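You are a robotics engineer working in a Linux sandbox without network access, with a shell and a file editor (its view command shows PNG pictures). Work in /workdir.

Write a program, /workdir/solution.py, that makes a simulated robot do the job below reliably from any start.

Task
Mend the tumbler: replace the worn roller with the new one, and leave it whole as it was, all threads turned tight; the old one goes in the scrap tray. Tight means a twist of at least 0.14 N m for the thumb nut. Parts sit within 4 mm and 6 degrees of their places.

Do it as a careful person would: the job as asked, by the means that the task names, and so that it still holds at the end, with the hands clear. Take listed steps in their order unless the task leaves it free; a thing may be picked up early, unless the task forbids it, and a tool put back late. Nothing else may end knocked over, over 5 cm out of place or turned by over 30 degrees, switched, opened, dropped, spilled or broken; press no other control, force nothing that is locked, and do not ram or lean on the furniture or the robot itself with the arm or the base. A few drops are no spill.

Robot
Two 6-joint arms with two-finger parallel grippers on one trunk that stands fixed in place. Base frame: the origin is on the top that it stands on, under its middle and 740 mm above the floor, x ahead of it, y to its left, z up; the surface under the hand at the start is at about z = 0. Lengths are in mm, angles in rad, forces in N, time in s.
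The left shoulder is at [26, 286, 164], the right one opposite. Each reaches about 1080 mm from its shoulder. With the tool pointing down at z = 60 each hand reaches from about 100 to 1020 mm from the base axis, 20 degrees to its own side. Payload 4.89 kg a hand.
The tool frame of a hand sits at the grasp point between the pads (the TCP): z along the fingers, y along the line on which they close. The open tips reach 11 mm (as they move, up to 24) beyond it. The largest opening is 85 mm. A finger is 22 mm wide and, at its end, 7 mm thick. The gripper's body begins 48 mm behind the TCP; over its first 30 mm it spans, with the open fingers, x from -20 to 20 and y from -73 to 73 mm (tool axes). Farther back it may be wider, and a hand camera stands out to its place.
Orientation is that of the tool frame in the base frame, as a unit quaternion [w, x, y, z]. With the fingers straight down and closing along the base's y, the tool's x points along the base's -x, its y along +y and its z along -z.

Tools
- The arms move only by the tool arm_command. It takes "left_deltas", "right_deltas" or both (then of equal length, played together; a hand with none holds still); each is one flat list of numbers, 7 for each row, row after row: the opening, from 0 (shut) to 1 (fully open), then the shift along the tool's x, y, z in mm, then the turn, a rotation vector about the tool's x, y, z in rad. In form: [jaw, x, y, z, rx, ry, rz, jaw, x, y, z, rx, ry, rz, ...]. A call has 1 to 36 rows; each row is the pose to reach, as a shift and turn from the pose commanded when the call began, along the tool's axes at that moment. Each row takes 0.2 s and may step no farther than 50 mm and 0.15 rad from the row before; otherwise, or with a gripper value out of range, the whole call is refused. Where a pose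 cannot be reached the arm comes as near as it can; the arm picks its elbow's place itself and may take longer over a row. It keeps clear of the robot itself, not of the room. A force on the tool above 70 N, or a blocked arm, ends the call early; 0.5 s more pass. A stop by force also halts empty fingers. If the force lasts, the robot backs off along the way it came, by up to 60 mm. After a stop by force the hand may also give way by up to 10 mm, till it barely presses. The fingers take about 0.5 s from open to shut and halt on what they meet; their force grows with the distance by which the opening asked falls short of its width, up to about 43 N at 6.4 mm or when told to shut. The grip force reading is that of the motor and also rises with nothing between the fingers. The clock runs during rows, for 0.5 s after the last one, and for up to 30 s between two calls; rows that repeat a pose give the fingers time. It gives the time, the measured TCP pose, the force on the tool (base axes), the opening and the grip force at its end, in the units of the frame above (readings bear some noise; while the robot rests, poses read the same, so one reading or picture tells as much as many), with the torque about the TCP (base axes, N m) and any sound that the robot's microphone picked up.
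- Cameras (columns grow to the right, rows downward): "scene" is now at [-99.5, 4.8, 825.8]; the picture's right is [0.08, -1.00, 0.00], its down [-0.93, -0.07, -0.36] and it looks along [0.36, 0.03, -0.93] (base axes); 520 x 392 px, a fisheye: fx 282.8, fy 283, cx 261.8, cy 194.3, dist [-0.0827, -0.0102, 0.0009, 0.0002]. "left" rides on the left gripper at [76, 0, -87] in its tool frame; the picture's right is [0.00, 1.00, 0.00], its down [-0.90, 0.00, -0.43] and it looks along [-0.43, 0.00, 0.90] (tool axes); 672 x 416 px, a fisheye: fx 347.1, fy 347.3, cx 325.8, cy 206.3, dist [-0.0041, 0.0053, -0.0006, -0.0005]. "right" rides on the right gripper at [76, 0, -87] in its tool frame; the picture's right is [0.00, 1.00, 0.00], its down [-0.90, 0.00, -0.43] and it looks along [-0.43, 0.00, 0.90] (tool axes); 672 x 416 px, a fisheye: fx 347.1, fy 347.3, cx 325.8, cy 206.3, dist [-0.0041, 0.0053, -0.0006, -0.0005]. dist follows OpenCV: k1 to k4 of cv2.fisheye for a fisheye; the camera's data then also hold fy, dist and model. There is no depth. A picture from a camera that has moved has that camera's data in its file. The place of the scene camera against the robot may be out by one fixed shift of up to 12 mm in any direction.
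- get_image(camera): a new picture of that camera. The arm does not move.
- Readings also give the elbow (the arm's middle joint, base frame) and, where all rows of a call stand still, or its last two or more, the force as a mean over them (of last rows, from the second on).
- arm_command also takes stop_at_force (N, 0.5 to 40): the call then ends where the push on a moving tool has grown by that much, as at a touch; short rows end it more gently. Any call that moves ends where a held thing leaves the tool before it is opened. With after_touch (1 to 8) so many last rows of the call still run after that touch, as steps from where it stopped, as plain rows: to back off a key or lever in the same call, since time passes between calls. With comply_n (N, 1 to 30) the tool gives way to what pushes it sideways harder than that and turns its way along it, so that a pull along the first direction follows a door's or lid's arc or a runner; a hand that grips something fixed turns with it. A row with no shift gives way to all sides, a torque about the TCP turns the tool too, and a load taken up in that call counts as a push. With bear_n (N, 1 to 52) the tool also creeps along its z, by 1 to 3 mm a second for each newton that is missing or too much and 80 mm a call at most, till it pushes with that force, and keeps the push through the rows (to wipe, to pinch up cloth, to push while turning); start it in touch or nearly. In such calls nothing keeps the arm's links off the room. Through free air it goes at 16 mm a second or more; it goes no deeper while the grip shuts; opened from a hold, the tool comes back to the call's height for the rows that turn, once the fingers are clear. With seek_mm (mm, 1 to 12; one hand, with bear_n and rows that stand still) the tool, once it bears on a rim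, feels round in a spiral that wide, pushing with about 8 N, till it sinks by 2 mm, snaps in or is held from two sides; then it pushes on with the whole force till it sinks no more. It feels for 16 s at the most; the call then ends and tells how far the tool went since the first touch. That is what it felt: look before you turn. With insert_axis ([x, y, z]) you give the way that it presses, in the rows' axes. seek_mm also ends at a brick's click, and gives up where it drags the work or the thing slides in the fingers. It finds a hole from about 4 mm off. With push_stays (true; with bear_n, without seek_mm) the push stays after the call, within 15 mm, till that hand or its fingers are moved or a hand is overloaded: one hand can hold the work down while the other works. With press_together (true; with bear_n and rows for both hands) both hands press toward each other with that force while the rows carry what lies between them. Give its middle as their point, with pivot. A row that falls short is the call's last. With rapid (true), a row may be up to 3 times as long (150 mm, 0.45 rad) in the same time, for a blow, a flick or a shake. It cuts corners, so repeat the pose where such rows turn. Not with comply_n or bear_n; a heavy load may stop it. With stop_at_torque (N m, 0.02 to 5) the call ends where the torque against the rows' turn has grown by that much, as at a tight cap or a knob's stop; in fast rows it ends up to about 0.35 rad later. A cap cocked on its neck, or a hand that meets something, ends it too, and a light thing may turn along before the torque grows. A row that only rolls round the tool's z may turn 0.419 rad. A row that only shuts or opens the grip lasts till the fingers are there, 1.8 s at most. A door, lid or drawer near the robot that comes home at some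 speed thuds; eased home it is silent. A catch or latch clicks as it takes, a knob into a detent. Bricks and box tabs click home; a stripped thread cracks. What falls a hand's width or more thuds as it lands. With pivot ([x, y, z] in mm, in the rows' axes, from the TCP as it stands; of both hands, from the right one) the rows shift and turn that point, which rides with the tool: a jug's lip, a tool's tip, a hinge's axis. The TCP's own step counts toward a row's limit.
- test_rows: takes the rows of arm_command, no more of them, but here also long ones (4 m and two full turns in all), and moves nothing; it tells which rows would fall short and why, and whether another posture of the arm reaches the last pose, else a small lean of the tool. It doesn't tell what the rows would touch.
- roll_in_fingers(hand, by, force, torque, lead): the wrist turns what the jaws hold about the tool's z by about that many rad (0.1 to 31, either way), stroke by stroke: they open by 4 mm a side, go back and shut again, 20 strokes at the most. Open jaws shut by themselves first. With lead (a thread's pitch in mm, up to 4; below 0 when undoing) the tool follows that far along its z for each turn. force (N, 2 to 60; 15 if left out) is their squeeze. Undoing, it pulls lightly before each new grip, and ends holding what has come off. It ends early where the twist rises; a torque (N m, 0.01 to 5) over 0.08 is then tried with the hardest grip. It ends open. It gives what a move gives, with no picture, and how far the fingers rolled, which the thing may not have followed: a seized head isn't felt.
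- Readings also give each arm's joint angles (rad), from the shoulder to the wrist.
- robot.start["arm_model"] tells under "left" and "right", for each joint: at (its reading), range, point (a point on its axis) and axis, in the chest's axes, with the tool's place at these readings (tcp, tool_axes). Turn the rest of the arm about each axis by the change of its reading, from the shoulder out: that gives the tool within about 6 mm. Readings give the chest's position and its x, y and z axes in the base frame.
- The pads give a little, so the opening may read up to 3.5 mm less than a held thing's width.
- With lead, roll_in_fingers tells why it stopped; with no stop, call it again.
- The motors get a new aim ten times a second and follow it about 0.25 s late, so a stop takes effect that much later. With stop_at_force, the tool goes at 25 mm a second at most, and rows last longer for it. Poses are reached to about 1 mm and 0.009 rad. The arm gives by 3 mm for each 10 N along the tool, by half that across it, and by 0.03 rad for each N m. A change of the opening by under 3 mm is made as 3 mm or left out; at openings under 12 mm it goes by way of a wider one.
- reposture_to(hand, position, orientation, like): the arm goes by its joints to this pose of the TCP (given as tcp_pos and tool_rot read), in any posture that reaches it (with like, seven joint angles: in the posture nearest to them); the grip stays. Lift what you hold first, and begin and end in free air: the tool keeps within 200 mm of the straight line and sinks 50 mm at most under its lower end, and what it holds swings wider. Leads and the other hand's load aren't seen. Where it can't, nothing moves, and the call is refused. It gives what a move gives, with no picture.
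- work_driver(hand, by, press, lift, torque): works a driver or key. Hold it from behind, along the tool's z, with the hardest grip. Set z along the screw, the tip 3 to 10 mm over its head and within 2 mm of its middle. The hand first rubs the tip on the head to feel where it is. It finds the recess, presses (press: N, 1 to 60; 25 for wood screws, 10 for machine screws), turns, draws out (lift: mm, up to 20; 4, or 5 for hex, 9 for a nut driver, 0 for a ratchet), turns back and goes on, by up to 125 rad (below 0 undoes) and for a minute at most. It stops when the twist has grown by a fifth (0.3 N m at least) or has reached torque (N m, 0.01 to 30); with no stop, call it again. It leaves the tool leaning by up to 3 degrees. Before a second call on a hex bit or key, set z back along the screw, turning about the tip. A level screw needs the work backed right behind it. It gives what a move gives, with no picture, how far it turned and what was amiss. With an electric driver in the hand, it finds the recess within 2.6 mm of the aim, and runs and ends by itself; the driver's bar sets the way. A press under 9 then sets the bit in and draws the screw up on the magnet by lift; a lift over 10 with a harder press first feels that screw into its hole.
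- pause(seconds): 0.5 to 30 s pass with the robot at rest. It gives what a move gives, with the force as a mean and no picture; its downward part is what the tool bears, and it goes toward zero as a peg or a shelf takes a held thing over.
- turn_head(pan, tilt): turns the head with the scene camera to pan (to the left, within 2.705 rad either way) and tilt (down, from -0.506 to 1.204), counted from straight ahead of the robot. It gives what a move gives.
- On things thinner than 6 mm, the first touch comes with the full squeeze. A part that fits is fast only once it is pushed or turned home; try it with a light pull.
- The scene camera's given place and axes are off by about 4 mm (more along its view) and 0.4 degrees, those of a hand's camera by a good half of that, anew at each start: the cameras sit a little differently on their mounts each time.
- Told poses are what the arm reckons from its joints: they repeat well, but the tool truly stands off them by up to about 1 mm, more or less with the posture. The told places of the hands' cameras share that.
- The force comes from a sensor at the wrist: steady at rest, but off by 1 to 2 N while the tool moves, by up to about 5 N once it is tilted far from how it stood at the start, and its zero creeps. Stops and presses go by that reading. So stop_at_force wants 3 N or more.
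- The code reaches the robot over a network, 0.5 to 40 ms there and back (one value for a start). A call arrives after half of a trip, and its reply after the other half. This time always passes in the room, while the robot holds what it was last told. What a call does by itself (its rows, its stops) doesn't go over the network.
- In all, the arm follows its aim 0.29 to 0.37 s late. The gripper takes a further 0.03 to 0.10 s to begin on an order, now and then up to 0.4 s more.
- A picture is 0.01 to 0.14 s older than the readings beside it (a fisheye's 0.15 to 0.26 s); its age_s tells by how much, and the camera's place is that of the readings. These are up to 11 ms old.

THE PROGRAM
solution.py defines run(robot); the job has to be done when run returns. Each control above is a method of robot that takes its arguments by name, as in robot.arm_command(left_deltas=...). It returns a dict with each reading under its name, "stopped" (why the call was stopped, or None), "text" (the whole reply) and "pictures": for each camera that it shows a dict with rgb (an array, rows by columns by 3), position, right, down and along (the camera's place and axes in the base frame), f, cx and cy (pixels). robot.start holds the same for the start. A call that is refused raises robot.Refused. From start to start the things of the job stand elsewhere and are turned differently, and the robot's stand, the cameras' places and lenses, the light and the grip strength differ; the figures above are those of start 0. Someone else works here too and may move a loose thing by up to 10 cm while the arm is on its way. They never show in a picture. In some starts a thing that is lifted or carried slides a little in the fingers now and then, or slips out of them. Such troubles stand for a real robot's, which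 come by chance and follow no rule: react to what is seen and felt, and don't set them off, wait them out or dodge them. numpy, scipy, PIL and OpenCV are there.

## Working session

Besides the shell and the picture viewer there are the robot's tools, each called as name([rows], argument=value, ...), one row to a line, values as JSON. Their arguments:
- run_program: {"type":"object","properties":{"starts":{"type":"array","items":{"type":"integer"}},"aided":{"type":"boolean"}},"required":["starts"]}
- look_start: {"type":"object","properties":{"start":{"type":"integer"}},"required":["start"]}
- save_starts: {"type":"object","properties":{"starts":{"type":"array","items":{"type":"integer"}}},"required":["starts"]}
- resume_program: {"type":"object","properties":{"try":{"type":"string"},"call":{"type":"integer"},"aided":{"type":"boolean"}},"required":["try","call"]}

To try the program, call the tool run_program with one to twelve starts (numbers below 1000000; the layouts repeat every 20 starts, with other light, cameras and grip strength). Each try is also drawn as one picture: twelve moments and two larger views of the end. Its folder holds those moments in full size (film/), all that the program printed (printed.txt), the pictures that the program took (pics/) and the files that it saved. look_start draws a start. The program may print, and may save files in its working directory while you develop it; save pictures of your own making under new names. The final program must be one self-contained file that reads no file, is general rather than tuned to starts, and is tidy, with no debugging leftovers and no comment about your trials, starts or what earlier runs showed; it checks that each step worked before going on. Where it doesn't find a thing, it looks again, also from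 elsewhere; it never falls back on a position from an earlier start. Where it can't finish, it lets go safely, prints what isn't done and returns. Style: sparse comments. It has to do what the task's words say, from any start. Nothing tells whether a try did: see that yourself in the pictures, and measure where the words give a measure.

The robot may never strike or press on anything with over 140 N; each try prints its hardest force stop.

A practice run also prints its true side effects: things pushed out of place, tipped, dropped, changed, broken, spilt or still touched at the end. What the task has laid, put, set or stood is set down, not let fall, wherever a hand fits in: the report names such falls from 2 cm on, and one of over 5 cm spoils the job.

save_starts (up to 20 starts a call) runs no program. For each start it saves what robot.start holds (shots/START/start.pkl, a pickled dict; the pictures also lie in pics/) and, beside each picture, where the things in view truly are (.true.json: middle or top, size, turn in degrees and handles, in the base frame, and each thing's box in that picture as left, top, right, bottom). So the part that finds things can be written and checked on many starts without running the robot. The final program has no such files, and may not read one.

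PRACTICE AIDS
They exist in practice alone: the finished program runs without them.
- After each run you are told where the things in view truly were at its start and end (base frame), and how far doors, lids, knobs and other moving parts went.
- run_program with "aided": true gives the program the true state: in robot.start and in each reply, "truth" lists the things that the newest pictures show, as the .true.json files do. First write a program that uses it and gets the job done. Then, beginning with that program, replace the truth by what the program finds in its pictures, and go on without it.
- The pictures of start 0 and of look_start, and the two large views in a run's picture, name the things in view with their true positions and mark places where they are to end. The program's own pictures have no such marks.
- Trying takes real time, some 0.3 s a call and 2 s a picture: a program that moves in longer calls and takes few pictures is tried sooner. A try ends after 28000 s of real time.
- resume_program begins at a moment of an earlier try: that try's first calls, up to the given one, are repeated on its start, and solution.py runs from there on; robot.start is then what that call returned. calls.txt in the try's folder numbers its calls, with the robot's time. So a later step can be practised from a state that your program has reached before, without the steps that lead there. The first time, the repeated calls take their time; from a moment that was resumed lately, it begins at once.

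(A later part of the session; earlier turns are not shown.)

```bash
cd /workdir/dev; cat vis.py
```

```text
"""Mend the rock tumbler: swap its worn drive roller for the new one.

Things are modelled as boxes and cylinders. They are found by matching their colours in a picture
and measured by fitting their outlines to its edges. Lengths are in mm.
"""
from collections import namedtuple
from contextlib import suppress
from dataclasses import dataclass, replace
from itertools import islice, product
from operator import itemgetter

import cv2
import numpy as np
from scipy.spatial.transform import Rotation

X, Y, UP = np.eye(3)
LEVEL = X + Y
QUARTER = np.pi / 2
first = itemgetter(0)


# ---------------------------------------------------------------- geometry

def rot(vector):
    return Rotation.from_rotvec(vector).as_matrix()


def pose(p=(0, 0, 0), R=np.eye(3)):
    T = np.eye(4)
    T[:3, :3], T[:3, 3] = R, p
    return T


def apply(T, points):
    return np.asarray(points) @ T[:3, :3].T + T[:3, 3]


def unit(v):
    return v / np.maximum(np.linalg.norm(v, axis=-1, keepdims=True), 1e-9)


def bearing(v):
    return np.arctan2(v[1], v[0])


def wrap(angle, period=2 * np.pi):
    return (angle + period / 2) % period - period / 2


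def grid(*axes):
    return np.stack(np.meshgrid(*axes, indexing='ij'), -1)


Solid = namedtuple('Solid', 'colour round T half fillet')


def box(colour, x, y, z, fillet=0):
    low, high = np.array([x, y, z], float).T
    return Solid(colour, False, pose((low + high) / 2), abs(high - low) / 2, fillet)


def rod(colour, r, x, y=0, z=0):
    T = pose([sum(x) / 2, y, z], rot(QUARTER * Y))
    return Solid(colour, True, T, np.array([r, r, abs(x[1] - x[0]) / 2]), 0)


def post(colour, r, z, x=0):
    return Solid(colour, True, pose([x, 0, sum(z) / 2]), np.array([r, r, (z[1] - z[0]) / 2]), 0)


def placed(solids, T):
    return [s._replace(T=T @ s.T) for s in solids]


def cast(solids, eye, rays):
    """Depth at which each ray meets each solid; a last row stands for the background."""
    depth = np.full((len(solids) + 1, len(rays)), 1e6)
    for k, s in enumerate(solids):
        o = (eye - s.T[:3, 3]) @ s.T[:3, :3] / s.half
        d = rays @ s.T[:3, :3] / s.half + 1e-13
        near, far = np.minimum((-1 - o) / d, (1 - o) / d), np.maximum((-1 - o) / d, (1 - o) / d)
        if s.round:
            a, b = (d[:, :2] ** 2).sum(1), d[:, :2] @ o[:2]
            root = np.sqrt(np.maximum(b * b - a * (o[:2] @ o[:2] - 1), 0))
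            near[:, 0] = near[:, 1] = (-b - root) / a
            far[:, 0] = far[:, 1] = (-b + root) / a
        near, far = near.max(1), far.min(1)
        depth[k] = np.where((near < far) & (near > 0), near, np.inf)
    return depth


def hull(solids):
    marks = np.linspace(-1, 1, 5)
    cube = grid(marks, marks, marks).reshape(-1, 3)
    cube = cube[abs(cube).max(1) == 1]
    drum = cube * np.c_[np.outer(1 / np.maximum(np.hypot(*cube.T[:2]), 1), [1, 1]), np.ones(len(cube))]
    return np.concatenate([apply(s.T, (drum if s.round else cube) * s.half) for s in solids])


def clearance(solids, points):
    """About how near a set of points comes to the solids; below 0 where it reaches into one."""
    least = np.full(points.shape[:-2], np.inf)
    for s in solids:
        q = abs(apply(np.linalg.inv(s.T), points))
        if s.round:
            q[..., 0] = q[..., 1] = np.hypot(q[..., 0], q[..., 1])
        least = np.minimum(least, (q - s.half).max(-1).min(-1))
    return least


def outline(solid, eye, step):
    """Points of a solid's silhouette and their outward normals, square to the line of sight."""
    R, half = solid.T[:3, :3], solid.half - solid.fillet
    o = (eye - solid.T[:3, 3]) @ R
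    pieces = [np.zeros((3, 0, 3))]

    def line(middle, axis, out):
        n = max(1, int(2 * half[axis] / step))
        along = np.eye(3)[axis]
        points = middle + np.outer((2 * np.arange(n) + 1) / n - 1, half[axis] * along)
        pieces.append(np.broadcast_arrays(points, along, out))

    if solid.round:
        angles = np.linspace(0, 2 * np.pi, max(12, int(8 * half[0] / step)), endpoint=False)
        ring = np.c_[np.cos(angles), np.sin(angles), 0 * angles]
        for end in (-1, 1):
            rim = ring[(ring @ o > half[0]) != (end * o[2] > half[2])]
            pieces.append((rim * half[0] + end * half[2] * UP, np.cross(UP, rim), rim + end * UP))
            if np.hypot(*o[:2]) > half[0]:
                out = rot((bearing(o) + end * np.arccos(half[0] / np.hypot(*o[:2]))) * UP) @ X
                line(out * half[0], 2, out)
    else:
        for axis in range(3):
            for signs in ((1, 1), (1, -1), (-1, 1), (-1, -1)):
                out = np.insert(signs, axis, 0)
                if (out * o > half).sum() == 1:
                    line(out * half, axis, out)
    points, tangents, out = np.concatenate(pieces, 1)
    normals = unit(np.cross(points - o, tangents))
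    normals *= np.sign((normals * out).sum(1, keepdims=True))
    return apply(solid.T, points + solid.fillet * normals), normals @ R.T


# ---------------------------------------------------------------- models

STUD_X, ROLLER_Y, DECK_Z, TRAY_FLOOR = 62, 22, 50.5, 4


def tumbler_model():
    """Origin on the table between the studs, x toward the gear, the idle roller at +y."""
    solids = [box('teal', (-90, 100), (-55, 55), (2, DECK_Z), 5.5),
              rod('black', 10, (-54, 54), ROLLER_Y, 70), rod('steel', 2.8, (-71, 71), ROLLER_Y, 70)]
    for x in (-STUD_X, STUD_X):
        solids += [box('black', (x - 6, x + 6), (-39.7, 39.7), (DECK_Z, 66)), post('steel', 3, (81, 101), x)]
        solids += [box('black', (x - 6, x + 6), y, (66, 81)) for y in ((-39.7, -25.6), (-18.4, 18.4), (25.6, 39.7))]
    return solids


def roller_model(colour):
    return [rod(colour, 10, (-53.8, 53.8)), rod('steel', 2.8, (-71, 71.5)), rod('white', 16, (71.5, 80.5))]


def tray_model(colour, x, y, height):
    walls = [box(colour, (s * x, s * (x - 3)), (-y, y), (0, height)) for s in (-1, 1)]
    walls += [box(colour, (-x, x), (s * y, s * (y - 3)), (0, height)) for s in (-1, 1)]
    return [box(colour, (-x, x), (-y, y), (0, TRAY_FLOOR))] + walls


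def keeper_model():
    tabs = [box('white', (x - 3, x + 3), (-6, 6), (-8, -2)) for x in (-ROLLER_Y, ROLLER_Y)]
    return [box('white', (-36.13, 36.13), (-8.13, 8.13), (-2.13, 8.13)), post('shade', 3.3, (-2.2, 8.2))] + tabs


def barrel_model():
    shell = [rod('black', 27.8, x) for x in ((-37.5, -12.2), (12.2, 37.5))]
    return shell + [rod('yellow', 28.4, (-12.2, 12.2)), rod('black', 24, (-42, 42))]


def tip_reach(gap):
    """How far the finger tips stand beyond the TCP."""
    return np.sqrt(57.5 ** 2 - (gap / 2 - 5.5) ** 2) - 33


def gripper_model(gap):
    tip, pad = tip_reach(gap), gap / 2
    solids = [box('hand', (-21, 21), (-74, 74), (-80, -47)), post('hand', 42, (-180, -80)),
              box('hand', (55, 100), (-25, 25), (-110, -72))]
    for s in (-1, 1):
        solids += [box('hand', (-12, 12), (s * pad, s * (pad + 8.5)), (tip - 40, tip + 0.5)),
                   box('hand', (-9, 9), (s * (pad + 5), s * (pad + 15)), (tip - 40, tip - 12)),
                   box('hand', (-19, 19), (s * (pad - 3), s * (pad + 26)), (tip - 75, tip - 36)),
                   box('hand', (-19, 19), (s * pad, s * min(pad + 45, 74)), (tip - 75, tip - 56))]
    return solids


@dataclass(eq=False)
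class Kind:
    model: list
    turn: float  # after which it looks the same again
    rests: list  # height of its middle and tilt, for each way it may lie
    sure: float  # support of a clear sighting
    bite: float = 0  # how far the finger tips reach past its middle
    entry: float = 0  # how far above its seat it first meets the tumbler
    ways: int = 2  # from how many sides it can be gripped
    shifts: tuple = (0,)  # and how far from its middle


UPRIGHT, ON_SIDE, UPSIDE_DOWN = np.eye(3), rot(QUARTER * X), rot(np.pi * X)
TUMBLER = Kind(tumbler_model(), 2 * np.pi, [(0, UPRIGHT)], 0.48)
PARTS_TRAY = Kind(tray_model('steel', 100, 85, 14), np.pi, [(0, UPRIGHT)], 0.48)
SCRAP_TRAY = Kind(tray_model('red', 100, 42.5, 28), np.pi, [(0, UPRIGHT)], 0.5)
BARREL = Kind(barrel_model(), np.pi, [(28, UPRIGHT)], 0.5, 10, 8)
NUT = Kind([post('brass', 10.45, (-6, 6))._replace(fillet=1)], np.pi, [(6, UPRIGHT), (10.5, ON_SIDE)],
           0.64, 4.8, 5, 12, (0, 4, -4))
KEEPER = Kind(keeper_model(), np.pi, [(8, tilt) for tilt in (UPRIGHT, ON_SIDE, ON_SIDE.T, UPSIDE_DOWN)],
              0.66, 0.4, 21, 2, (0, 16, -16))
NEW_ROLLER = Kind(roller_model('orange'), 2 * np.pi, [(14, UPRIGHT)], 0.55, 9.5, 15, 2, (0, 28, -28, 40, -40))
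WORN_ROLLER = replace(NEW_ROLLER, model=roller_model('tan'), sure=0.45)


class Thing:
    """A model at a pose, which is kept relative to whatever carries it."""

    def __init__(self, name, kind, seat=None, spot=(0, 0)):
        self.name, self.kind, self.seat, self.spot = name, kind, seat, spot
        self.parent, self.local, self.lost = None, pose(260 * X), True

    @property
    def T(self):
        return self.local if self.parent is None else self.parent.T @ self.local

    @T.setter
    def T(self, T):
        self.local = T if self.parent is None else np.linalg.inv(self.parent.T) @ T

    @property
    def p(self):
        return self.T[:3, 3].copy()

    @property
    def yaw(self):
        return bearing(self.T[:3, 0])

    @property
    def upright(self):
        return (abs(self.T[2, 2]) if self.kind is NUT else self.T[2, 2]) > 0.7

    def attach(self, parent, lost=False):
        T = self.T
        self.parent, self.lost = parent, lost
        self.T = T

    def solids(self):
        return placed(self.kind.model, self.T)

    def under(self, p, margin=0):
        foot = self.solids()[0]
        return not self.lost and (abs(apply(np.linalg.inv(foot.T), p)) < foot.half + margin)[:2].all()


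# ---------------------------------------------------------------- vision

# Hue, saturation and value (the mat's is 1): each rises from 0 to 1 and falls again over four marks.
ANY = (-999, -998, 998, 999)
COLOURS = {'mat': ((70, 100, 155, 175), (0.05, 0.1, 0.3, 0.4), (0.1, 0.3, 8, 9)),
           'teal': ((155, 175, 205, 220), (0.12, 0.24, 0.6, 0.8), (0.05, 0.25, 8, 9)),
           'black': (ANY, (-1, 0, 0.3, 0.6), (-1, 0, 0.5, 0.9)),
           'white': (ANY, (-1, 0, 0.2, 0.35), (0.7, 1.9, 8, 9)),
           'shade': (ANY, (-1, 0, 0.5, 0.8), (-1, 0, 0.9, 1.6)),
           'steel': ((-99, -60, 50, 80), (-1, 0, 0.18, 0.28), (0.45, 0.8, 8, 9)),
           'tan': ((5, 22, 50, 75), (0.06, 0.13, 0.3, 0.42), (0.25, 0.55, 8, 9)),
           'brass': ((27, 36, 55, 70), (0.3, 0.6, 1, 2), (0.2, 0.5, 8, 9)),
           'yellow': ((36, 44, 70, 90), (0.2, 0.45, 1, 2), (0.6, 1, 8, 9)),
           'orange': ((7, 11, 19, 26), (0.3, 0.55, 1, 2), (0.3, 0.6, 8, 9)),
           'red': ((-15, -5, 7, 11), (0.3, 0.55, 1, 2), (0.1, 0.3, 8, 9))}


class View:
    """A fisheye picture, white-balanced on the green mat."""

    def __init__(self, picture, mount=np.eye(4), blockers=()):
        axes = np.array([picture['right'], picture['down'], picture['along']]).T
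        self.told, self.mount, self.blockers = pose(picture['position'], axes), mount, list(blockers)
        self.focal, self.centre = np.array([picture['f'], picture['fy']]), np.array([picture['cx'], picture['cy']])
        self.lens = [*picture['dist'][::-1], 1]
        image = cv2.GaussianBlur(picture['rgb'].astype(np.float32), (0, 0), 0.7) + 1
        pixels = image[::3, ::3].reshape(-1, 3)
        r, g, b = pixels.T
        mat = pixels[(g * g > 1.17 * r * b) & (g > 1.03 * b) & (g > 0.95 * r) & (g > 40)]
        level = np.median(mat / mat[:, 1:2], 0) * np.median(mat[:, 1]) if len(mat) > 300 else [105, 125, 110]
        image = (image / level * [0.84, 1, 0.88]).astype(np.float32)
        self.tones, self.hsv = np.sqrt(image), cv2.cvtColor(image, cv2.COLOR_RGB2HSV)
        self.hsv[..., 0] = (self.hsv[..., 0] + 60) % 360 - 60
        self.maps = {}

    @property
    def T(self):
        return self.told @ self.mount

    def likeness(self, colour):
        if colour not in self.maps:
            ramps = [np.interp(self.hsv[..., k], marks, [0, 1, 1, 0]) for k, marks in enumerate(COLOURS[colour])]
            ramps[0] = np.maximum(ramps[0], np.interp(self.hsv[..., 1], [0.06, 0.1], [1, 0]))
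            self.maps[colour] = np.prod(ramps, 0).astype(np.float32)
        return self.maps[colour]

    def project(self, points):
        q = apply(np.linalg.inv(self.T), points)
        radius = np.hypot(q[..., 0], q[..., 1]) + 1e-9
        angle = np.arctan2(radius, q[..., 2])
        scale = angle * np.polyval(self.lens, angle ** 2) / radius
        return q[..., :2] * scale[..., None] * self.focal + self.centre

    def shows(self, pixels, margin=5):
        return ((pixels > margin) & (pixels < np.array(self.hsv.shape[1::-1]) - margin)).all(-1)


def sample(image, pixels):
    return cv2.remap(image, pixels.astype(np.float32), None, cv2.INTER_LINEAR)


def grain(image, soft):
    """Edge strength and direction as two channels that are the same for a rising and a falling edge."""
    slope = np.atleast_3d(cv2.Sobel(image, -1, 1, 0) + 1j * cv2.Sobel(image, -1, 0, 1))
    square = (slope ** 2).sum(2)
    square /= abs(square) + soft ** 2
    return np.dstack([square.real, square.imag]).astype(np.float32)


def search(view, solids, centre, radius, yaws):
    """Yields, best first, level shifts and turns at which solids, given at their height, match the view."""
    size = max(np.linalg.norm(s.T[:2, 3]) + np.linalg.norm(s.half) for s in solids)
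    cell = np.clip(size / 25, 1.5, 4)
    n, m = int(size / cell) + 6, int((radius + size) / cell) + 6
    spots = cell * grid(np.arange(-n, n + 1), np.arange(-n, n + 1), [0])[:, :, 0]
    depth = cast(solids, 1e4 * UP, unit(spots.reshape(-1, 3) - 1e4 * UP))
    colours = np.array([s.colour for s in solids] + [''])[depth.argmin(0)].reshape(spots.shape[:2])
    heights = 1e4 - depth.min(0).reshape(colours.shape)
    ground = cell * grid(np.arange(-m, m + 1), np.arange(-m, m + 1), [0])[:, :, 0] + centre * LEVEL
    scores, total = np.zeros((len(yaws), *ground.shape[:2]), np.float32), 0
    for colour in sorted(set(colours.ravel()) - {''}):
        mask = (colours == colour).astype(np.float32)
        weight = np.sqrt(mask.sum()) * (0.4 if colour in ('black', 'shade', 'steel') else 1)
        pixels = view.project(ground + np.median(heights[mask > cv2.erode(mask, None)]) * UP)
        plan, edges = sample(view.likeness(colour), pixels), grain(sample(view.tones, pixels), 0.3)
        ring = cv2.dilate(mask, np.ones((11, 11))) - cv2.dilate(mask, None)
        kernel, total = np.dstack([mask / mask.sum() - ring / ring.sum(), mask]), total + weight
        for score, yaw in zip(scores, yaws):
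            turned = cv2.warpAffine(kernel, cv2.getRotationMatrix2D((n, n), np.degrees(yaw), 1), mask.shape)
            border = grain(turned[..., 1].copy(), 2)
            border /= np.linalg.norm(border, axis=2).sum()
            score += weight * cv2.filter2D(plan, -1, turned[..., 0])
            score += weight * sum(cv2.filter2D(edges[..., k], -1, border[..., k]) for k in (0, 1))
    best = scores.max(0) / total * (np.linalg.norm(ground - centre * LEVEL, axis=-1) < radius)
    while best.max() > 0.3:
        i, j = np.unravel_index(best.argmax(), best.shape)
        yield pose(ground[i, j], rot(yaws[scores[:, i, j].argmax()] * UP))
        best[np.linalg.norm(ground - ground[i, j], axis=-1) < max(12, size / 2)] = 0


def visible_edges(view, solids, others):
    """Silhouette points that the view should show, their normals and their solids' numbers."""
    eye, scene = view.T[:3, 3], solids + others + view.blockers
    step = 4 * np.linalg.norm(solids[0].T[:3, 3] - eye) / view.focal[0]
    lines = [outline(s, eye, step) for s in solids]
    points, normals = (np.concatenate(part) for part in zip(*lines))
    owner = np.repeat(np.arange(len(solids)), [len(line[0]) for line in lines])
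    colours = np.array([s.colour for s in scene] + [''])
    inside = cast(scene, eye, unit(points - 0.6 * normals - eye)).argmin(0)
    beyond = cast(scene, eye, unit(points + 0.6 * normals - eye))
    beyond[owner, np.arange(len(owner))] = np.inf
    outside = colours[beyond.argmin(0)]
    keep = (inside == owner) & (outside != colours[owner]) & (outside != 'hand') & view.shows(view.project(points))
    return points[keep], normals[keep], owner[keep], owner


def edge_peaks(view, points, steps, colours, width):
    """Places (in steps of a pixel) and strengths of the edges across each silhouette point."""
    offsets = np.arange(-2 * width - 5, 2 * width + 6) / 2
    start = view.project(points)
    pixels = start[:, None] + offsets[:, None] * (view.project(points + steps) - start)[:, None]
    tones, like = sample(view.tones, pixels), np.zeros(pixels.shape[:2])
    for colour in set(colours):
        like[colours == colour] = sample(view.likeness(colour), pixels[colours == colour])
    slope = np.linalg.norm(tones[:, 4:] - tones[:, :-4], axis=-1)
    before, here, after = slope[:, 2:-4], slope[:, 3:-3], slope[:, 4:-2]
    peak = (here > before) & (here >= after)
    places = offsets[5:-5] + peak * 0.25 * (after - before) / np.maximum(2 * here - before - after, 1e-6)
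    return places, peak * here ** 2 / (here ** 2 + 0.08 ** 2), like[:, :-10], like[:, 10:]


def slack(x, y, z, roll, pitch, yaw):
    return np.r_[x, y, z, np.radians([roll, pitch, yaw])]


def fit(views, slacks, things, span, calibrate=False):
    """Fit poses to the edges in the views, starting up to about `span` off; returns each one's support.

    `slacks` gives for each thing to be fitted how far it may shift and turn, along level axes that
    follow its yaw. What rides on a thing moves with it. The other `things` only hide edges.
    """
    bodies = list(slacks)
    members = [[b] + [t for t in things if t.parent is b and t not in slacks] for b in bodies]
    others = [s for t in things if not any(t in group for group in members) for s in t.solids()]
    starts, mount = [b.T for b in bodies], views[0].mount
    frames = [rot(b.yaw * UP) for b in bodies]
    sigma = np.concatenate([slacks[b] for b in bodies] + [np.repeat([2.5, 0.005], 3) * calibrate])
    x = np.zeros(len(sigma))
    for window in [w for w in span * 0.55 ** np.arange(6) if w > 1.2] + [1, 0.5]:
        groups = [[s for t in group for s in t.solids()] for group in members]
        solids, body_of = sum(groups, []), np.repeat(np.arange(len(bodies)), [len(g) for g in groups])
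        scale = max(view.focal[0] / np.linalg.norm(bodies[0].p - view.T[:3, 3]) for view in views)
        width = max(3, int(np.ceil(window * scale)))
        data, whole = [], []
        for view in views:
            points, normals, owner, every = visible_edges(view, solids, others)
            whole.extend(body_of[every])
            if not len(points):
                continue
            eye, axes, body = view.T[:3, 3], view.T[:3, :3], body_of[owner]
            pixel = np.linalg.norm(points - eye, axis=1, keepdims=True) / view.focal[0]
            J = np.zeros((len(points), len(bodies) + 1, 6))
            J[:, -1] = -np.c_[normals @ axes, np.cross(points - eye, normals) @ axes]
            for k, (b, F) in enumerate(zip(bodies, frames)):
                J[body == k, k] = np.c_[normals @ F, np.cross(points - b.p, normals) @ F][body == k]
            colours = np.array([s.colour for s in solids])[owner]
            data.append((J.reshape(len(points), -1) * sigma / pixel, body,
                         *edge_peaks(view, points, pixel * normals, colours, width + 2)))
        if not data:
            return [0] * len(bodies)
        J, body, places, sharp, inner, outer = (np.concatenate(part) for part in zip(*data))
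        strength, move = sharp * (0.2 + inner) * (1.2 - outer), np.zeros(len(x))
        for spread in width * np.array([0.6, 0.5, 0.4, 0.35, 0.3, 0.25, 0.25]):
            pull = strength * np.exp(-0.5 * ((places - (J @ move)[:, None]) / spread) ** 2)
            mass = pull.sum(1) + 1e-9
            weight = 0.25 * mass / (mass + 0.15) / spread ** 2
            target = (pull * places).sum(1) / mass
            move = np.linalg.solve(J.T @ (J * weight[:, None]) + np.eye(len(x)), J.T @ (weight * target) - x)
        x += move
        twists = (x * sigma).reshape(-1, 2, 3)
        for b, T, F, (shift, turn) in zip(bodies, starts, frames, twists):
            b.T = pose(T[:3, 3] + F @ shift, rot(F @ turn) @ T[:3, :3])
        for view in views:
            view.mount = mount @ pose(twists[-1, 0], rot(twists[-1, 1]))
    near = np.exp(-0.5 * (places - (J @ move)[:, None]) ** 2)
    support = (sharp * near * (0.3 + 0.7 * inner)).max(1)
    return [support[body == k].sum() / max((body == k).sum(), whole.count(k) / 4, 1) for k in range(len(bodies))]
```

```bash
cd /workdir/dev; sed -n 1,340p job.py
```

```text
# ---------------------------------------------------------------- arms

class Setback(Exception):
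    """A step went wrong, but may be tried again."""


class GiveUp(Exception):
    pass


RISE = np.eye(5)[2]
GAPE = 11
TIP_FROM, TIP_TO = -0.5, 0.8
Grasp = namedtuple('Grasp', 'shift turn pitch width')


def stance(p, yaw, pitch=0.0):
    """A hand pose with the fingers down; at yaw 0 the camera is on the robot's side, and pitch lifts it."""
    return np.array([*p, yaw, pitch], float)


def tool_pose(hand):
    return pose(hand[:3], rot(hand[3] * UP) @ rot((np.pi + hand[4]) * Y))


def raised(hand, height):
    return hand + max(0, height - hand[2]) * RISE


class Arm:
    NEAREST = 252

    def __init__(self, robot, name):
        self.robot, self.name, self.side = robot, name, 1 if name == 'left' else -1
        self.base = np.array([60, 420 * self.side, 0])
        self.home = stance([420, 400 * self.side, 330], 0)
        self.mount = self.load = self.grasp = None
        self.read(robot.start)
        self.jaw, self.aim = min(self.gap, 85), self.measured()

    def read(self, reply):
        w, x, y, z = reply[self.name + '_tool_rot']
        self.T = pose(reply[self.name + '_tcp_pos'], Rotation.from_quat([x, y, z, w]).as_matrix())
        self.gap = reply[self.name + '_finger_gap']
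        return reply

    def heading(self, p):
        """The yaw at which the wrist is in the middle of its range."""
        d = p[:2] - self.base[:2]
        return bearing(d) + self.side * np.arcsin(min(1, 134 / np.hypot(*d)))

    def stance(self, p, yaw, pitch=0.0):
        middle = self.heading(p)
        return stance(p, middle + wrap(yaw - middle), pitch)

    def measured(self):
        return self.stance(self.T[:3, 3], bearing(self.T[:3, 1]) - QUARTER, np.arcsin(self.T[2, 0]))

    def path(self, targets, step, turn):
        points = [self.aim]
        for target in targets:
            way = target - points[-1]
            n = int(max(np.linalg.norm(way[:3]) / step, np.linalg.norm(way[3:]) / turn)) + 1
            points += list(points[-1] + np.outer(np.arange(1, n + 1) / n, way))
        return points[1:]

    def rows(self, points):
        numbers = []
        for point in points:
            step = np.linalg.inv(self.T) @ tool_pose(point)
            numbers += [self.jaw / 85, *step[:3, 3], *Rotation.from_matrix(step[:3, :3]).as_rotvec()]
        return {self.name + '_deltas': [float(v) for v in numbers]}

    def go(self, *targets, step=30, turn=0.12, **options):
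        """Pass through the targets and settle; returns whether a force ended the move."""
        points = self.path(targets, step, turn) + [targets[-1]] * 2
        for k in range(0, len(points), 36):
            reply = self.read(self.robot.arm_command(**self.rows(points[k:k + 36]), **options))
            short = 'out of reach' in reply['text']
            self.aim = self.measured() if reply['stopped'] or short or 'bear_n' in options else points[k:k + 36][-1]
            if self.load and ('left the tool' in str(reply['stopped']) or self.gap < 0.7 * self.grasp.width):
                self.load.attach(None, lost=True)
                self.load = None
                raise Setback('it slipped out of the fingers')
            if short:
                raise Setback('the arm fell short')
            if reply['stopped']:
                return True
        return False

    def feel(self, target, step=5, force=5):
        return self.go(target, step=step, stop_at_force=force)

    def grip(self, jaw):
        jaw = min(jaw, 85)
        if abs(jaw - self.jaw) > 1:
            self.read(self.robot.arm_command(**{self.name + '_deltas': [float(jaw) / 85] + [0.0] * 6}))
            self.jaw = jaw

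    def roll(self, way, **options):
        """Turn a nut along its 1 mm thread until it stops or comes off; returns which."""
        for _ in range(6):
            reply = self.read(self.robot.roll_in_fingers(hand=self.name, by=31 * way, force=40, lead=way, **options))
            self.aim, self.jaw = self.measured(), min(self.gap, 85)
            if reply['stopped']:
                break
        return reply['stopped'] or ''

    def route(self, start, target, height):
        """Up to a height and across, keeping off the shoulder."""
        a, b = raised(start, height), raised(target, height)
        way = (b - a)[:2]
        middle = a + (b - a) * np.clip((self.base[:2] - a[:2]) @ way / (way @ way + 1e-9), 0, 1)
        out = middle[:2] - self.base[:2]
        if np.linalg.norm(out) > self.NEAREST or min(np.linalg.norm(middle - a), np.linalg.norm(middle - b)) < 20:
            return [a, b]
        middle[:2] = self.base[:2] + unit(out) * (self.NEAREST + 10)
        return [a, middle, b]

    def reaches(self, targets):
        return 'every row is in reach' in self.robot.test_rows(**self.rows(self.path(targets, 400, 1.5)))['text']

    def hang(self):
        """How far the fingers or their load reach below the TCP."""
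        return max(25, self.T[2, 3] - hull(self.load.solids())[:, 2].min()) if self.load else 25

    def level(self):
        """The pitch at which the load is upright, where it is nearly so."""
        x, _, z = self.load.local[:3, 2] * -np.sign(self.load.local[2, 2])
        return np.arctan2(x, -z) if z < -0.9 else 0

    def carrying(self, p, yaw, pitch):
        """The hand pose that brings the load's middle to a point."""
        return self.stance(p - apply(tool_pose(stance(np.zeros(3), yaw, pitch)), self.load.local[:3, 3]), yaw, pitch)

    def look(self):
        picture = self.robot.get_image(camera=self.name)['pictures'][self.name]
        return View(picture, np.eye(4) if self.mount is None else self.mount, placed(gripper_model(self.gap), self.T))


# ---------------------------------------------------------------- the job

TWIST = 0.22
THREAD = 6.9


class Job:
    def __init__(self, robot):
        self.robot, self.left, self.right = robot, Arm(robot, 'left'), Arm(robot, 'right')
        self.arms = [self.right, self.left]
        self.tumbler = Thing('tumbler', TUMBLER)
        self.tray, self.scrap = Thing('parts tray', PARTS_TRAY), Thing('scrap tray', SCRAP_TRAY)
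        self.barrel = Thing('barrel', BARREL, pose([0, 0, 100.5]), (48, -52))
        self.nuts = [Thing('thumb nut', NUT, pose([x, 0, 97]), spot)
                     for x, spot in ((STUD_X, (35, 52)), (-STUD_X, (72, 28)))]
        self.keepers = [Thing('keeper', KEEPER, pose([x, 0, 83], rot(QUARTER * UP)), spot)
                        for x, spot in ((STUD_X, (-48, 54)), (-STUD_X, (-48, 16)))]
        self.worn = Thing('worn roller', WORN_ROLLER, pose([0, -ROLLER_Y, 70]))
        self.new = Thing('new roller', NEW_ROLLER, self.worn.seat, (0, -10))
        self.fixtures = [self.tumbler, self.tray, self.scrap]
        self.parts = [self.barrel, *self.nuts, *self.keepers, self.worn, self.new]
        for part in self.parts[:-1]:
            part.parent, part.local, part.lost = self.tumbler, part.seat, False
        self.failed, self.amiss, self.slack_nuts = [], set(), set()

    @property
    def things(self):
        return [t for t in self.fixtures + self.parts if not t.lost and not getattr(t.parent, 'lost', False)]

    def standing(self, *but):
        """The solids of all that no hand holds."""
        return [s for t in self.things if t not in but and t.parent not in self.arms for s in t.solids()]

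    # Moving about

    def height(self, arm):
        """The TCP's height at which fingers and load pass over everything."""
        return max([103] + [hull([s])[:, 2].max() for s in self.standing()]) + arm.hang() + 14

    def travel(self, arm, target):
        """Go to a pose, or as far over it as it takes to keep clear."""
        if target is not arm.home:
            self.make_room(arm)
        way = arm.route(arm.aim, target, self.height(arm))
        if arm.load and arm.load.kind in (NUT, KEEPER):
            way = next((detour for detour in self.detours(way[0], way[-1]) if arm.reaches(detour)), way)
        if arm.go(*way, step=35 if arm.load else 48, turn=0.3, rapid=True):
            raise Setback('the hand met something on its way')

    def detours(self, a, b):
        """Ways over the tumbler's end and round it: a small part that fell into it would be hard to get out."""
        if self.tumbler.under(a[:3]) == self.tumbler.under(b[:3]):
            return []
        if self.tumbler.under(b[:3]):
            return [way[::-1] for way in self.detours(b, a)]
        end, ways = 120 * np.sign(apply(np.linalg.inv(self.tumbler.T), a[:3])[0]), []
        for side in (-80, 80):
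            stops = [a[:3]]
            for corner in apply(self.tumbler.T, [[end, 0, a[2]], [end, side, a[2]], [-end, side, a[2]]]):
                if any(self.tumbler.under(p, 12) for p in np.linspace(stops[-1], b[:3], 30)):
                    stops.append(corner)
            stops = np.array(stops + [b[:3]])
            gone = np.r_[0, np.linalg.norm(np.diff(stops, axis=0), axis=1).cumsum()]
            way = np.c_[stops, a[3:] + np.outer(gone / gone[-1], (b - a)[3:])]
            ways.append((gone[-1] + abs(stops[:, 0] - 280).max(), list(way)))
        return [way for _, way in sorted(ways, key=first)]

    def make_room(self, busy=None):
        for arm in self.arms:
            if arm is not busy and np.linalg.norm(arm.aim - arm.home) > 1:
                self.travel(arm, arm.home)

    def reaches(self, arm, *targets):
        if any(abs(target[3] - arm.heading(target)) > 2.9 for target in targets):
            return False
        self.make_room(arm)
        legs = zip([arm.aim, *targets], targets)
        return arm.reaches([hand for a, b in legs for hand in arm.route(a, b, self.height(arm)) + [b]])

    # Finding things

    def floor(self, p):
        """The height of what lies under a point."""
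        heights = zip(self.fixtures, (DECK_Z, TRAY_FLOOR, TRAY_FLOOR))
        return next((height for fixture, height in heights if fixture.under(p)), 0)

    def plausible(self, view, thing, T):
        """Whether the view could show a thing here; a small one off the fixtures must have the mat round it."""
        eye, p, angles = view.T[:3, 3], T[:3, 3], np.linspace(0, 2 * np.pi, 30)
        ring = np.c_[np.cos(angles) * (thing.kind.model[0].half[0] + 18), np.sin(angles) * 28, 0 * angles]
        points = np.r_[[p], ring @ rot(bearing(T[:3, 0]) * UP).T + p * LEVEL]
        depths = cast(self.standing(thing) + view.blockers, eye, unit(points - eye)).min(0)
        free = depths > np.linalg.norm(points - eye, axis=1)
        if self.floor(p) or thing.kind not in (NUT, KEEPER):
            return free[0]
        mat = sample(view.likeness('mat'), view.project(points[None]))[0]
        return free[0] and (mat[free] > 0.25).mean() > 0.6

    def candidates(self, view, thing, centre, radius):
        model = thing.kind.model + [s for t in self.parts if t.parent is thing for s in placed(t.kind.model, t.local)]
        yaws, found = np.arange(0, thing.kind.turn, np.pi / 30), []
        areas = [(0 if thing in self.fixtures else 2, centre, radius)]
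        if thing in self.parts and not self.tumbler.lost and self.tumbler.under(centre, radius):
            areas += [(level, self.tumbler.p, 105) for level in (DECK_Z, 80)]
        for level, *area in areas:
            for rest, tilt in thing.kind.rests:
                lying = pose((level + rest) * UP, tilt)
                poses = (T @ lying for T in islice(search(view, placed(model, lying), *area, yaws), 12))
                poses = (T for T in poses if thing is self.tumbler or self.tumbler.under(T[:3, 3]) == (level > 2))
                found += islice((T for T in poses if self.plausible(view, thing, T)), 2)
        return found

    def measure(self, view, thing, T):
        """Fit a loose thing, starting from a guess; returns its support and pose."""
        thing.T, thing.lost = T, False
        if thing in self.fixtures:
            thing.T = pose(thing.p * LEVEL, rot(thing.yaw * UP))
            return fit([view], {thing: slack(8, 8, 0.5, 0.03, 0.03, 5)}, self.things, 8)[0], thing.T
        support, = fit([view], {thing: slack(5, 5, 3, 6, 6, 8)}, self.things, 5)
        for rest, tilt in thing.kind.rests if thing not in (self.new, self.worn) else []:
            R, ray = thing.T[:3, :3], thing.p - view.T[:3, 3]
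            lean, drop = R @ tilt.T @ UP, thing.p[2] - rest - self.floor(thing.p)
            if lean[2] > 0.985 and abs(drop) < 4:
                thing.T = pose(thing.p - ray * drop / ray[2], rot(np.cross(lean, UP)) @ R)
                support, = fit([view], {thing: slack(2, 2, 0.1, 0.1, 0.1, 3)}, self.things, 2)
        return support, thing.T

    def sight(self, view, thing, centre=None):
        """Measure a thing where it was last seen or else wherever it has got to; returns the support, if any."""
        if thing.parent is self.tumbler:
            return self.sight(view, self.tumbler) and self.measure_seated(view, thing)
        before, lost = thing.local, thing.lost
        centre = thing.p if centre is None else centre
        support, T = (0, None) if lost else self.measure(view, thing, before)
        if support < thing.kind.sure:
            guesses = self.candidates(view, thing, centre, 220 if lost else 130)
            if thing.kind.turn > np.pi:
                guesses += [guess @ pose(R=rot(np.pi * UP)) for guess in guesses]
            rival = max((self.measure(view, thing, guess) for guess in guesses), key=first, default=(0, None))
            if rival[0] > 1.15 * support:
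                support, T = rival
        if support < 0.66 * thing.kind.sure:
            thing.local, thing.lost = before, lost
            return 0
        flip = thing.kind.turn == np.pi and T[:3, 0] @ before[:3, 0] < 0
        thing.T = T @ pose(R=rot(flip * np.pi * UP))
        return support

    def measure_seated(self, view, part):
        give = {'barrel': slack(5, 0.5, 1, 0.2, 0.5, 0.5), 'thumb nut': slack(0.3, 0.3, 4, 1, 1, 1),
                'keeper': slack(0.4, 0.4, 2, 0.5, 1, 3)}.get(part.name, slack(2, 0.3, 1, 0.1, 0.5, 0.3))
        return self.refine(view, part, give, 4)

    def refine(self, view, part, give, span):
        before = part.local
        support, = fit([view], {part: give}, self.things, span)
        if support > 0.55 * part.kind.sure:
            return support
        part.local = before
        return 0

    def views(self, arm, spot):
        """Pictures from where the hand is, if that is near a spot, and then from over it with the wrist turned."""
        if np.linalg.norm(arm.aim[:2] - spot[:2]) < 60:
            yield arm.look()
        for turn in (0, 2, -2):
            hand = stance(spot * LEVEL + 190 * UP, arm.heading(spot) + turn)
            if self.reaches(arm, hand):
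                self.travel(arm, hand)
                yield arm.look()

    def find(self, arm, thing):
        """Look for a thing at its last place and then all over the table, till it is clearly seen."""
        if not thing.lost and any(self.sight(view, thing) for view in self.views(arm, thing.p)):
            return
        thing.attach(None, lost=True)
        spots, sightings = grid([170, 340], [-300, -100, 100, 300], [0]).reshape(-1, 3), []
        for spot in [thing.p] + sorted(spots, key=lambda p: np.linalg.norm(p - thing.p)):
            for view in self.views(arm, spot):
                sightings.append((self.sight(view, thing, spot), thing.T))
                thing.lost = True
                if sightings[-1][0] > thing.kind.sure:
                    break
            support, T = max(sightings, key=first, default=(0, None))
            if support > 0.85 * thing.kind.sure:
                break
        if not support:
            raise GiveUp(f'the {thing.name} is nowhere to be seen')
        thing.T, thing.lost = T, False

    def survey(self):
        """Take hints from the head's camera where to look for things."""
        for arm in self.arms:
            arm.go(raised(arm.aim, arm.home[2]), arm.home, step=45)
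        self.robot.turn_head(pan=0, tilt=1.2)
        shoulders = [s for arm in self.arms for s in placed([post('hand', 150, (-1, 200))], pose(arm.base))]
        view = View(self.robot.get_image(camera='scene')['pictures']['scene'], blockers=shoulders)
        for thing in self.fixtures + [self.new]:
```

```bash
cd /workdir/dev; sed -n 340,660p job.py
```

```text
        for thing in self.fixtures + [self.new]:
            thing.local = next(iter(self.candidates(view, thing, thing.p, 380)), thing.local)

    def calibrate(self, arm):
        """Find how the hand's camera really sits, from views of the tumbler with the wrist turned."""
        self.travel(arm, stance(self.tumbler.p + 240 * UP, arm.heading(self.tumbler.p) - 2))
        views = [arm.look()]
        if not self.sight(views[0], self.tumbler):
            self.find(arm, self.tumbler)
            raise Setback('it stood elsewhere')
        spot = self.tumbler.p * LEVEL
        for yaw in arm.heading(spot) + np.array([-2, 0, 2]):
            self.travel(arm, stance(spot + 168 * UP + 15 * rot(yaw * UP) @ X, yaw))
            views.append(arm.look())
        self.tumbler.T = pose(spot, rot(self.tumbler.yaw * UP))
        fit(views, {self.tumbler: slack(10, 10, 0.1, 0.03, 0.03, 5)}, self.things, 9, calibrate=True)
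        gives = {self.tumbler: slack(2, 2, 0.1, 0.03, 0.03, 1), self.barrel: slack(5, 0.5, 1, 0.3, 0.3, 0.5),
                 self.worn: slack(2, 0.3, 0.3, 0.05, 0.05, 0.2),
                 **{keeper: slack(0.5, 0.5, 0.3, 0.1, 0.1, 2) for keeper in self.keepers}}
        if fit(views, gives, self.things, 3, calibrate=True)[0] < 0.42:
            self.tumbler.lost = True
            raise Setback('the views do not agree')
        arm.mount = views[0].mount

    # Taking things

    def grasps(self, part):
        """Ways to grip a part. One that has fallen over is gripped with the hand tilted, to tip it up again."""
        kind = part.kind
        if part.upright:
            turns = np.arange(kind.ways) * 2 * np.pi / kind.ways
            ways = [(shift, turn, 0) for shift in kind.shifts for turn in turns if not (shift and part.parent)]
        else:
            ways = [(0, k * QUARTER, 0) for k in range(4)]
            ways += [(0, turn, TIP_FROM) for turn in (QUARTER, -QUARTER)
                     if kind is NUT or rot((part.yaw + turn) * UP) @ X @ part.T[:3, 2] < 0.5]
        body = hull(part.solids()[:1])
        return [Grasp(*way, np.ptp(body @ rot((part.yaw + way[1]) * UP) @ Y)) for way in ways]

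    def hand_on(self, arm, part, grasp):
        hand = arm.stance(apply(part.T, grasp.shift * rot(grasp.turn * UP) @ X), part.yaw + grasp.turn, grasp.pitch)
        hand[:3] -= (tip_reach(grasp.width) - part.kind.bite) * tool_pose(hand)[:3, 2]
        return hand

    def options(self, part):
        """Costs and grasps, best first; from 10 on, a grasp is blocked or has failed before."""
        solids, options = self.standing(part), []
        points = hull(solids)
        for grasp in self.grasps(part):
            hand = self.hand_on(self.right, part, grasp)
            gripper = placed(gripper_model(min(grasp.width + GAPE, 85)), tool_pose(hand + 3 * RISE))
            room = min(clearance(solids, hull(gripper)), clearance(gripper, points))
            tried = sum(np.linalg.norm(hand[:2] - old[:2]) < 10 and abs(wrap(hand[3] - old[3], np.pi)) < 0.4
                        and hand[4] == old[4] for old in self.failed)
            cost = max(0, 2 - room) + 0.3 * abs(wrap(hand[3])) + 0.05 * abs(grasp.shift)
            options.append((cost + 3 * (not part.upright and not grasp.pitch) + 10 * (tried + (room < -1)), grasp))
        return sorted(options)

    def choose(self, part, onward):
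        """The best arm and grasp that reach the part and, if it is to go `onward`, its seat."""
        options, seat = self.options(part), self.tumbler.T @ part.seat
        arms = self.arms[::-1] if part in (self.new, self.worn) else self.arms
        for arm, (_, grasp) in sorted(product(arms, options), key=lambda o: o[1][0] + 8 * arms.index(o[0])):
            stops = [self.hand_on(arm, part, grasp)]
            if onward and part.upright and part.kind is not NUT:
                stops.append(arm.stance(seat[:3, 3] + 15 * UP, bearing(seat[:3, 0]) + grasp.turn))
            if self.reaches(arm, *stops):
                return arm, grasp
        raise GiveUp(f'no hand reaches the {part.name}')

    def approach(self, part, onward=False):
        """Lower the open fingers around a part; returns the arm."""
        for _ in range(5):
            (arm, grasp), planned = self.choose(part, onward), part.T
            hand = self.hand_on(arm, part, grasp)
            self.travel(arm, hand)
            self.find(arm, part)
            if np.allclose(arm.aim[:2], hand[:2]) and abs((part.T - planned) * [30, 30, 30, 1]).max() < 10:
                break
        else:
            raise Setback('it does not keep still')
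        hand, arm.grasp = self.hand_on(arm, part, grasp), grasp
        arm.grip(grasp.width + GAPE)
        self.travel(arm, hand)
        if arm.feel(hand + 5 * RISE):
            self.failed.append(hand)
            raise Setback('the fingers met something')
        if part.parent is None:
            seen = part.T
            support, T = self.measure(arm.look(), part, seen)
            if np.linalg.norm((T - seen)[:3, 3]) > 6 or support < 0.5 * part.kind.sure:
                part.T, part.lost = seen, True
                self.failed.append(hand)
                raise Setback('it is not between the fingers')
            hand = self.hand_on(arm, part, grasp)
            arm.go(raised(hand, arm.aim[2]))
        if arm.feel(hand, step=1.5, force=4):
            arm.go(arm.aim + RISE)
        self.failed.append(hand)
        return arm

    def take(self, part, onward=False):
        arm = self.approach(part, onward)
        if part.kind is NUT and part.parent:
            self.slack_nuts.add(part)
            if 'come off' not in arm.roll(-1):
                raise Setback('it does not come off')
            part.T = pose(apply(arm.T, (tip_reach(arm.gap) - NUT.bite) * UP))
        if part.kind is NUT and part.upright:
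            part.T = pose(part.p, rot(arm.aim[3] * UP))
        arm.grip(0)
        if not 0.85 * arm.grasp.width - 1 < arm.gap < arm.grasp.width + 3.5:
            part.lost = part.parent is None
            raise Setback('the fingers did not close on it')
        parent, start = part.parent, arm.aim
        part.attach(arm)
        arm.load = part
        R = part.local[:3, :3]
        across = R[:, abs(R[1]).argmax()]
        part.local = pose(part.local[:3, 3] * [1, 0, 1], rot(np.cross(across * np.sign(across[1]), Y)) @ R)
        if arm.feel(start + (part.kind.entry + 5) * RISE, step=3, force=12):
            arm.feel(start, step=3)
            self.release(arm, parent)
            raise Setback('it is caught')
        self.amiss.discard(part)
        self.failed = []
        return arm

    # Putting things

    def release(self, arm, parent):
        arm.load.attach(parent)
        arm.load = None
        self.withdraw(arm)

    def withdraw(self, arm):
        if arm.aim[2] < self.height(arm) - 1:
            arm.grip(arm.jaw or arm.grasp.width + GAPE)
            arm.go(raised(arm.aim, self.height(arm)), step=15)

    def free_spot(self, arm, tray):
        """The hand pose that lays the load in a tray, near its own spot and with room for the fingers."""
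        part, pitch = arm.load, TIP_TO if arm.grasp.pitch else arm.level()
        (x, y, _), axes = tray.kind.model[0].half - 5, rot(tray.yaw * UP)
        solids, options = self.standing(tray), []
        for turn in np.arange(4) * QUARTER:
            tool = tool_pose(arm.carrying(np.zeros(3), turn, pitch))
            body = hull(placed(part.kind.model, tool @ part.local))
            height = TRAY_FLOOR - body[:, 2].min()
            points = np.r_[body, hull(placed(gripper_model(min(arm.grasp.width + GAPE, 85)), tool))] + height * UP
            low = points[points[:, 2] < 2 * tray.kind.model[1].half[2] + 2]
            (x0, y0, _), (x1, y1, _) = low.min(0), low.max(0)
            offsets = grid(np.arange(-x - x0, x - x1, 6), np.arange(-y - y0, y - y1, 4), [0]).reshape(-1, 3)
            spots = offsets @ axes.T + tray.p * LEVEL
            room = clearance(solids, spots[:, None] + points[points[:, 2] < 110][::3] @ axes.T)
            costs = np.linalg.norm(offsets[:, :2] - part.spot, axis=1) + 25 * np.maximum(0, 3 - room)
            costs += 25 * np.maximum(0, arm.NEAREST - np.linalg.norm(spots - arm.base, axis=1))
            for hand in self.failed:
                costs += 100 * (np.linalg.norm(spots[:, :2] - hand[:2], axis=1) < 30)
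            yaw = tray.yaw + turn
            options += [(costs[k] + 20 * abs(wrap(yaw)), *arm.carrying(spots[k] + height * UP, yaw, pitch))
                        for k in costs.argsort()[:100:20]]
        for _, *hand in sorted(options):
            if self.reaches(arm, np.array(hand)):
                return np.array(hand)
        raise GiveUp(f'the hand does not reach the {tray.name}')

    def lay(self, arm):
        part = arm.load
        tray = self.scrap if part is self.worn else self.tray
        self.travel(arm, self.free_spot(arm, tray))
        self.find(arm, tray)
        hand = self.free_spot(arm, tray)
        self.travel(arm, hand)
        if arm.feel(hand + 10 * RISE) or not arm.feel(hand - 8 * RISE, step=1.2, force=3.5):
            self.failed.append(hand)
            raise Setback('it does not come to rest in the tray')
        self.release(arm, None)
        part.lost = not part.upright or bool(arm.grasp.pitch)
        self.find(arm, part)

    def seat(self, arm):
        part = arm.load
        rest = pose((part.kind is NUT) * THREAD * UP) @ part.seat

        def hand():
            goal = self.tumbler.T @ rest
            yaw = 0 if part.kind is NUT else arm.measured()[3] + bearing(goal[:3, 0]) - part.yaw
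            return arm.carrying(goal[:3, 3], yaw, arm.level())

        for _ in range(4):
            planned = hand()
            self.travel(arm, planned)
            view = arm.look()
            if not self.sight(view, self.tumbler):
                self.find(arm, self.tumbler)
                continue
            if part is not self.barrel:
                self.refine(view, part, slack(1.5, 0.2, 3, 0.3, 4, 0.4), 6)
            goal = hand()
            if np.linalg.norm(goal[:2] - planned[:2]) > 8:
                continue
            arm.go(raised(goal, arm.aim[2]))
            if arm.feel(goal + (part.kind.entry + 4) * RISE):
                continue
            arm.feel(goal - 3 * RISE, step=1.2, force=4)
            for seek in ({}, {'seek_mm': 3}):
                arm.go(arm.aim, bear_n=8, **seek)
                if arm.aim[2] < goal[2] + (1.5 if part.kind in (NUT, KEEPER) else 5):
                    arm.go(stance(arm.aim[:3], *goal[3:]))
                    self.release(arm, self.tumbler)
                    part.local = rest
                    return
            arm.feel(goal + (part.kind.entry + 5) * RISE, step=3, force=15)
        raise Setback('it does not go home')

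    def check_seat(self, arm, part):
        rest = part.local
        self.amiss.add(part)
        for view in self.views(arm, part.p):
            if self.sight(view, part):
                off = np.linalg.inv(rest) @ part.local
                axis = 2 if part.kind is NUT else 0
                if np.linalg.norm(off[:3, 3]) < 2.5 and abs(off[axis, axis]) > np.cos(0.07):
                    self.amiss.discard(part)
                    return
            part.local = rest
        raise Setback('it does not sit right')

    # The steps

    def locate(self, thing):
        self.find(self.left if thing.p[1] > 0 else self.right, thing)

    def remove(self, part):
        self.lay(part.parent if part.parent in self.arms else self.take(part))

    def install(self, part):
        arm = self.take(part, onward=True)
        if arm.grasp.pitch or not part.upright:
            return
        self.seat(arm)
        self.check_seat(arm, part)

    def tighten(self, nut):
        arm = self.approach(nut)
        if nut.parent is None:
            return
        self.amiss.add(nut)
        tight = 'rose to the torque' in arm.roll(1, torque=TWIST)
        self.withdraw(arm)
        nut.local = nut.seat
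        self.check_seat(arm, nut)
        if not tight:
            raise Setback('it is not tight')
        self.slack_nuts.discard(nut)

    def next_step(self):
        """What is to be done as things stand; None once all is done."""
        seated = [part for part in self.parts if part.parent is self.tumbler]
        strays = [part for part in self.parts if part.parent is None and self.tumbler.under(part.p)]
        steps = [(self.calibrate, arm) for arm in self.arms[::-1] if arm.mount is None]
        steps += [(self.remove, arm.load) for arm in self.arms if arm.load]
        steps += [(self.locate, thing) for thing in self.fixtures + self.parts if thing.lost]
        steps += [(self.remove, part) for part in seated if part in self.amiss]
        steps += [(self.remove, part) for part in strays if not seated or self.options(part)[0][0] < 10]
        if strays or self.worn in seated:
            steps += [(self.remove, part) for part in seated]
        if not self.scrap.under(self.worn.p):
            steps.append((self.remove, self.worn))
        for part in (self.new, *self.keepers, *self.nuts, self.barrel):
            if part not in seated:
                steps.append((self.install, part))
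            if part in self.slack_nuts:
                steps.append((self.tighten, part))
        return steps

    def mend(self):
        self.survey()
        setbacks = 0
        for _ in range(70):
            steps = self.next_step()
            if not steps:
                return
            step, thing = steps[0]
            try:
                for arm in self.arms:
                    if not arm.load:
                        self.withdraw(arm)
                step(thing)
                self.failed = []
            except (Setback, self.robot.Refused) as trouble:
                print(f'{step.__name__} {thing.name}: {trouble}')
                setbacks += 1
                if setbacks > 20:
                    break
        raise GiveUp('too many tries have failed')

    def clear_away(self):
        """Set down whatever is still held and take the hands back."""
        for arm in self.arms:
            with suppress(Setback, GiveUp, self.robot.Refused):
                if arm.load:
                    arm.feel(arm.aim - (arm.aim[2] - 15) * RISE)
                    self.release(arm, None)
                self.withdraw(arm)
                self.travel(arm, arm.home)


def run(robot):
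    job = Job(robot)
    try:
        job.mend()
        print('The tumbler is mended.')
    except (GiveUp, Setback, robot.Refused) as trouble:
        print(f'Stopped: {trouble}. Not done:', ', '.join(f'{step.__name__} {t.name}' for step, t in job.next_step()))
    job.clear_away()
```

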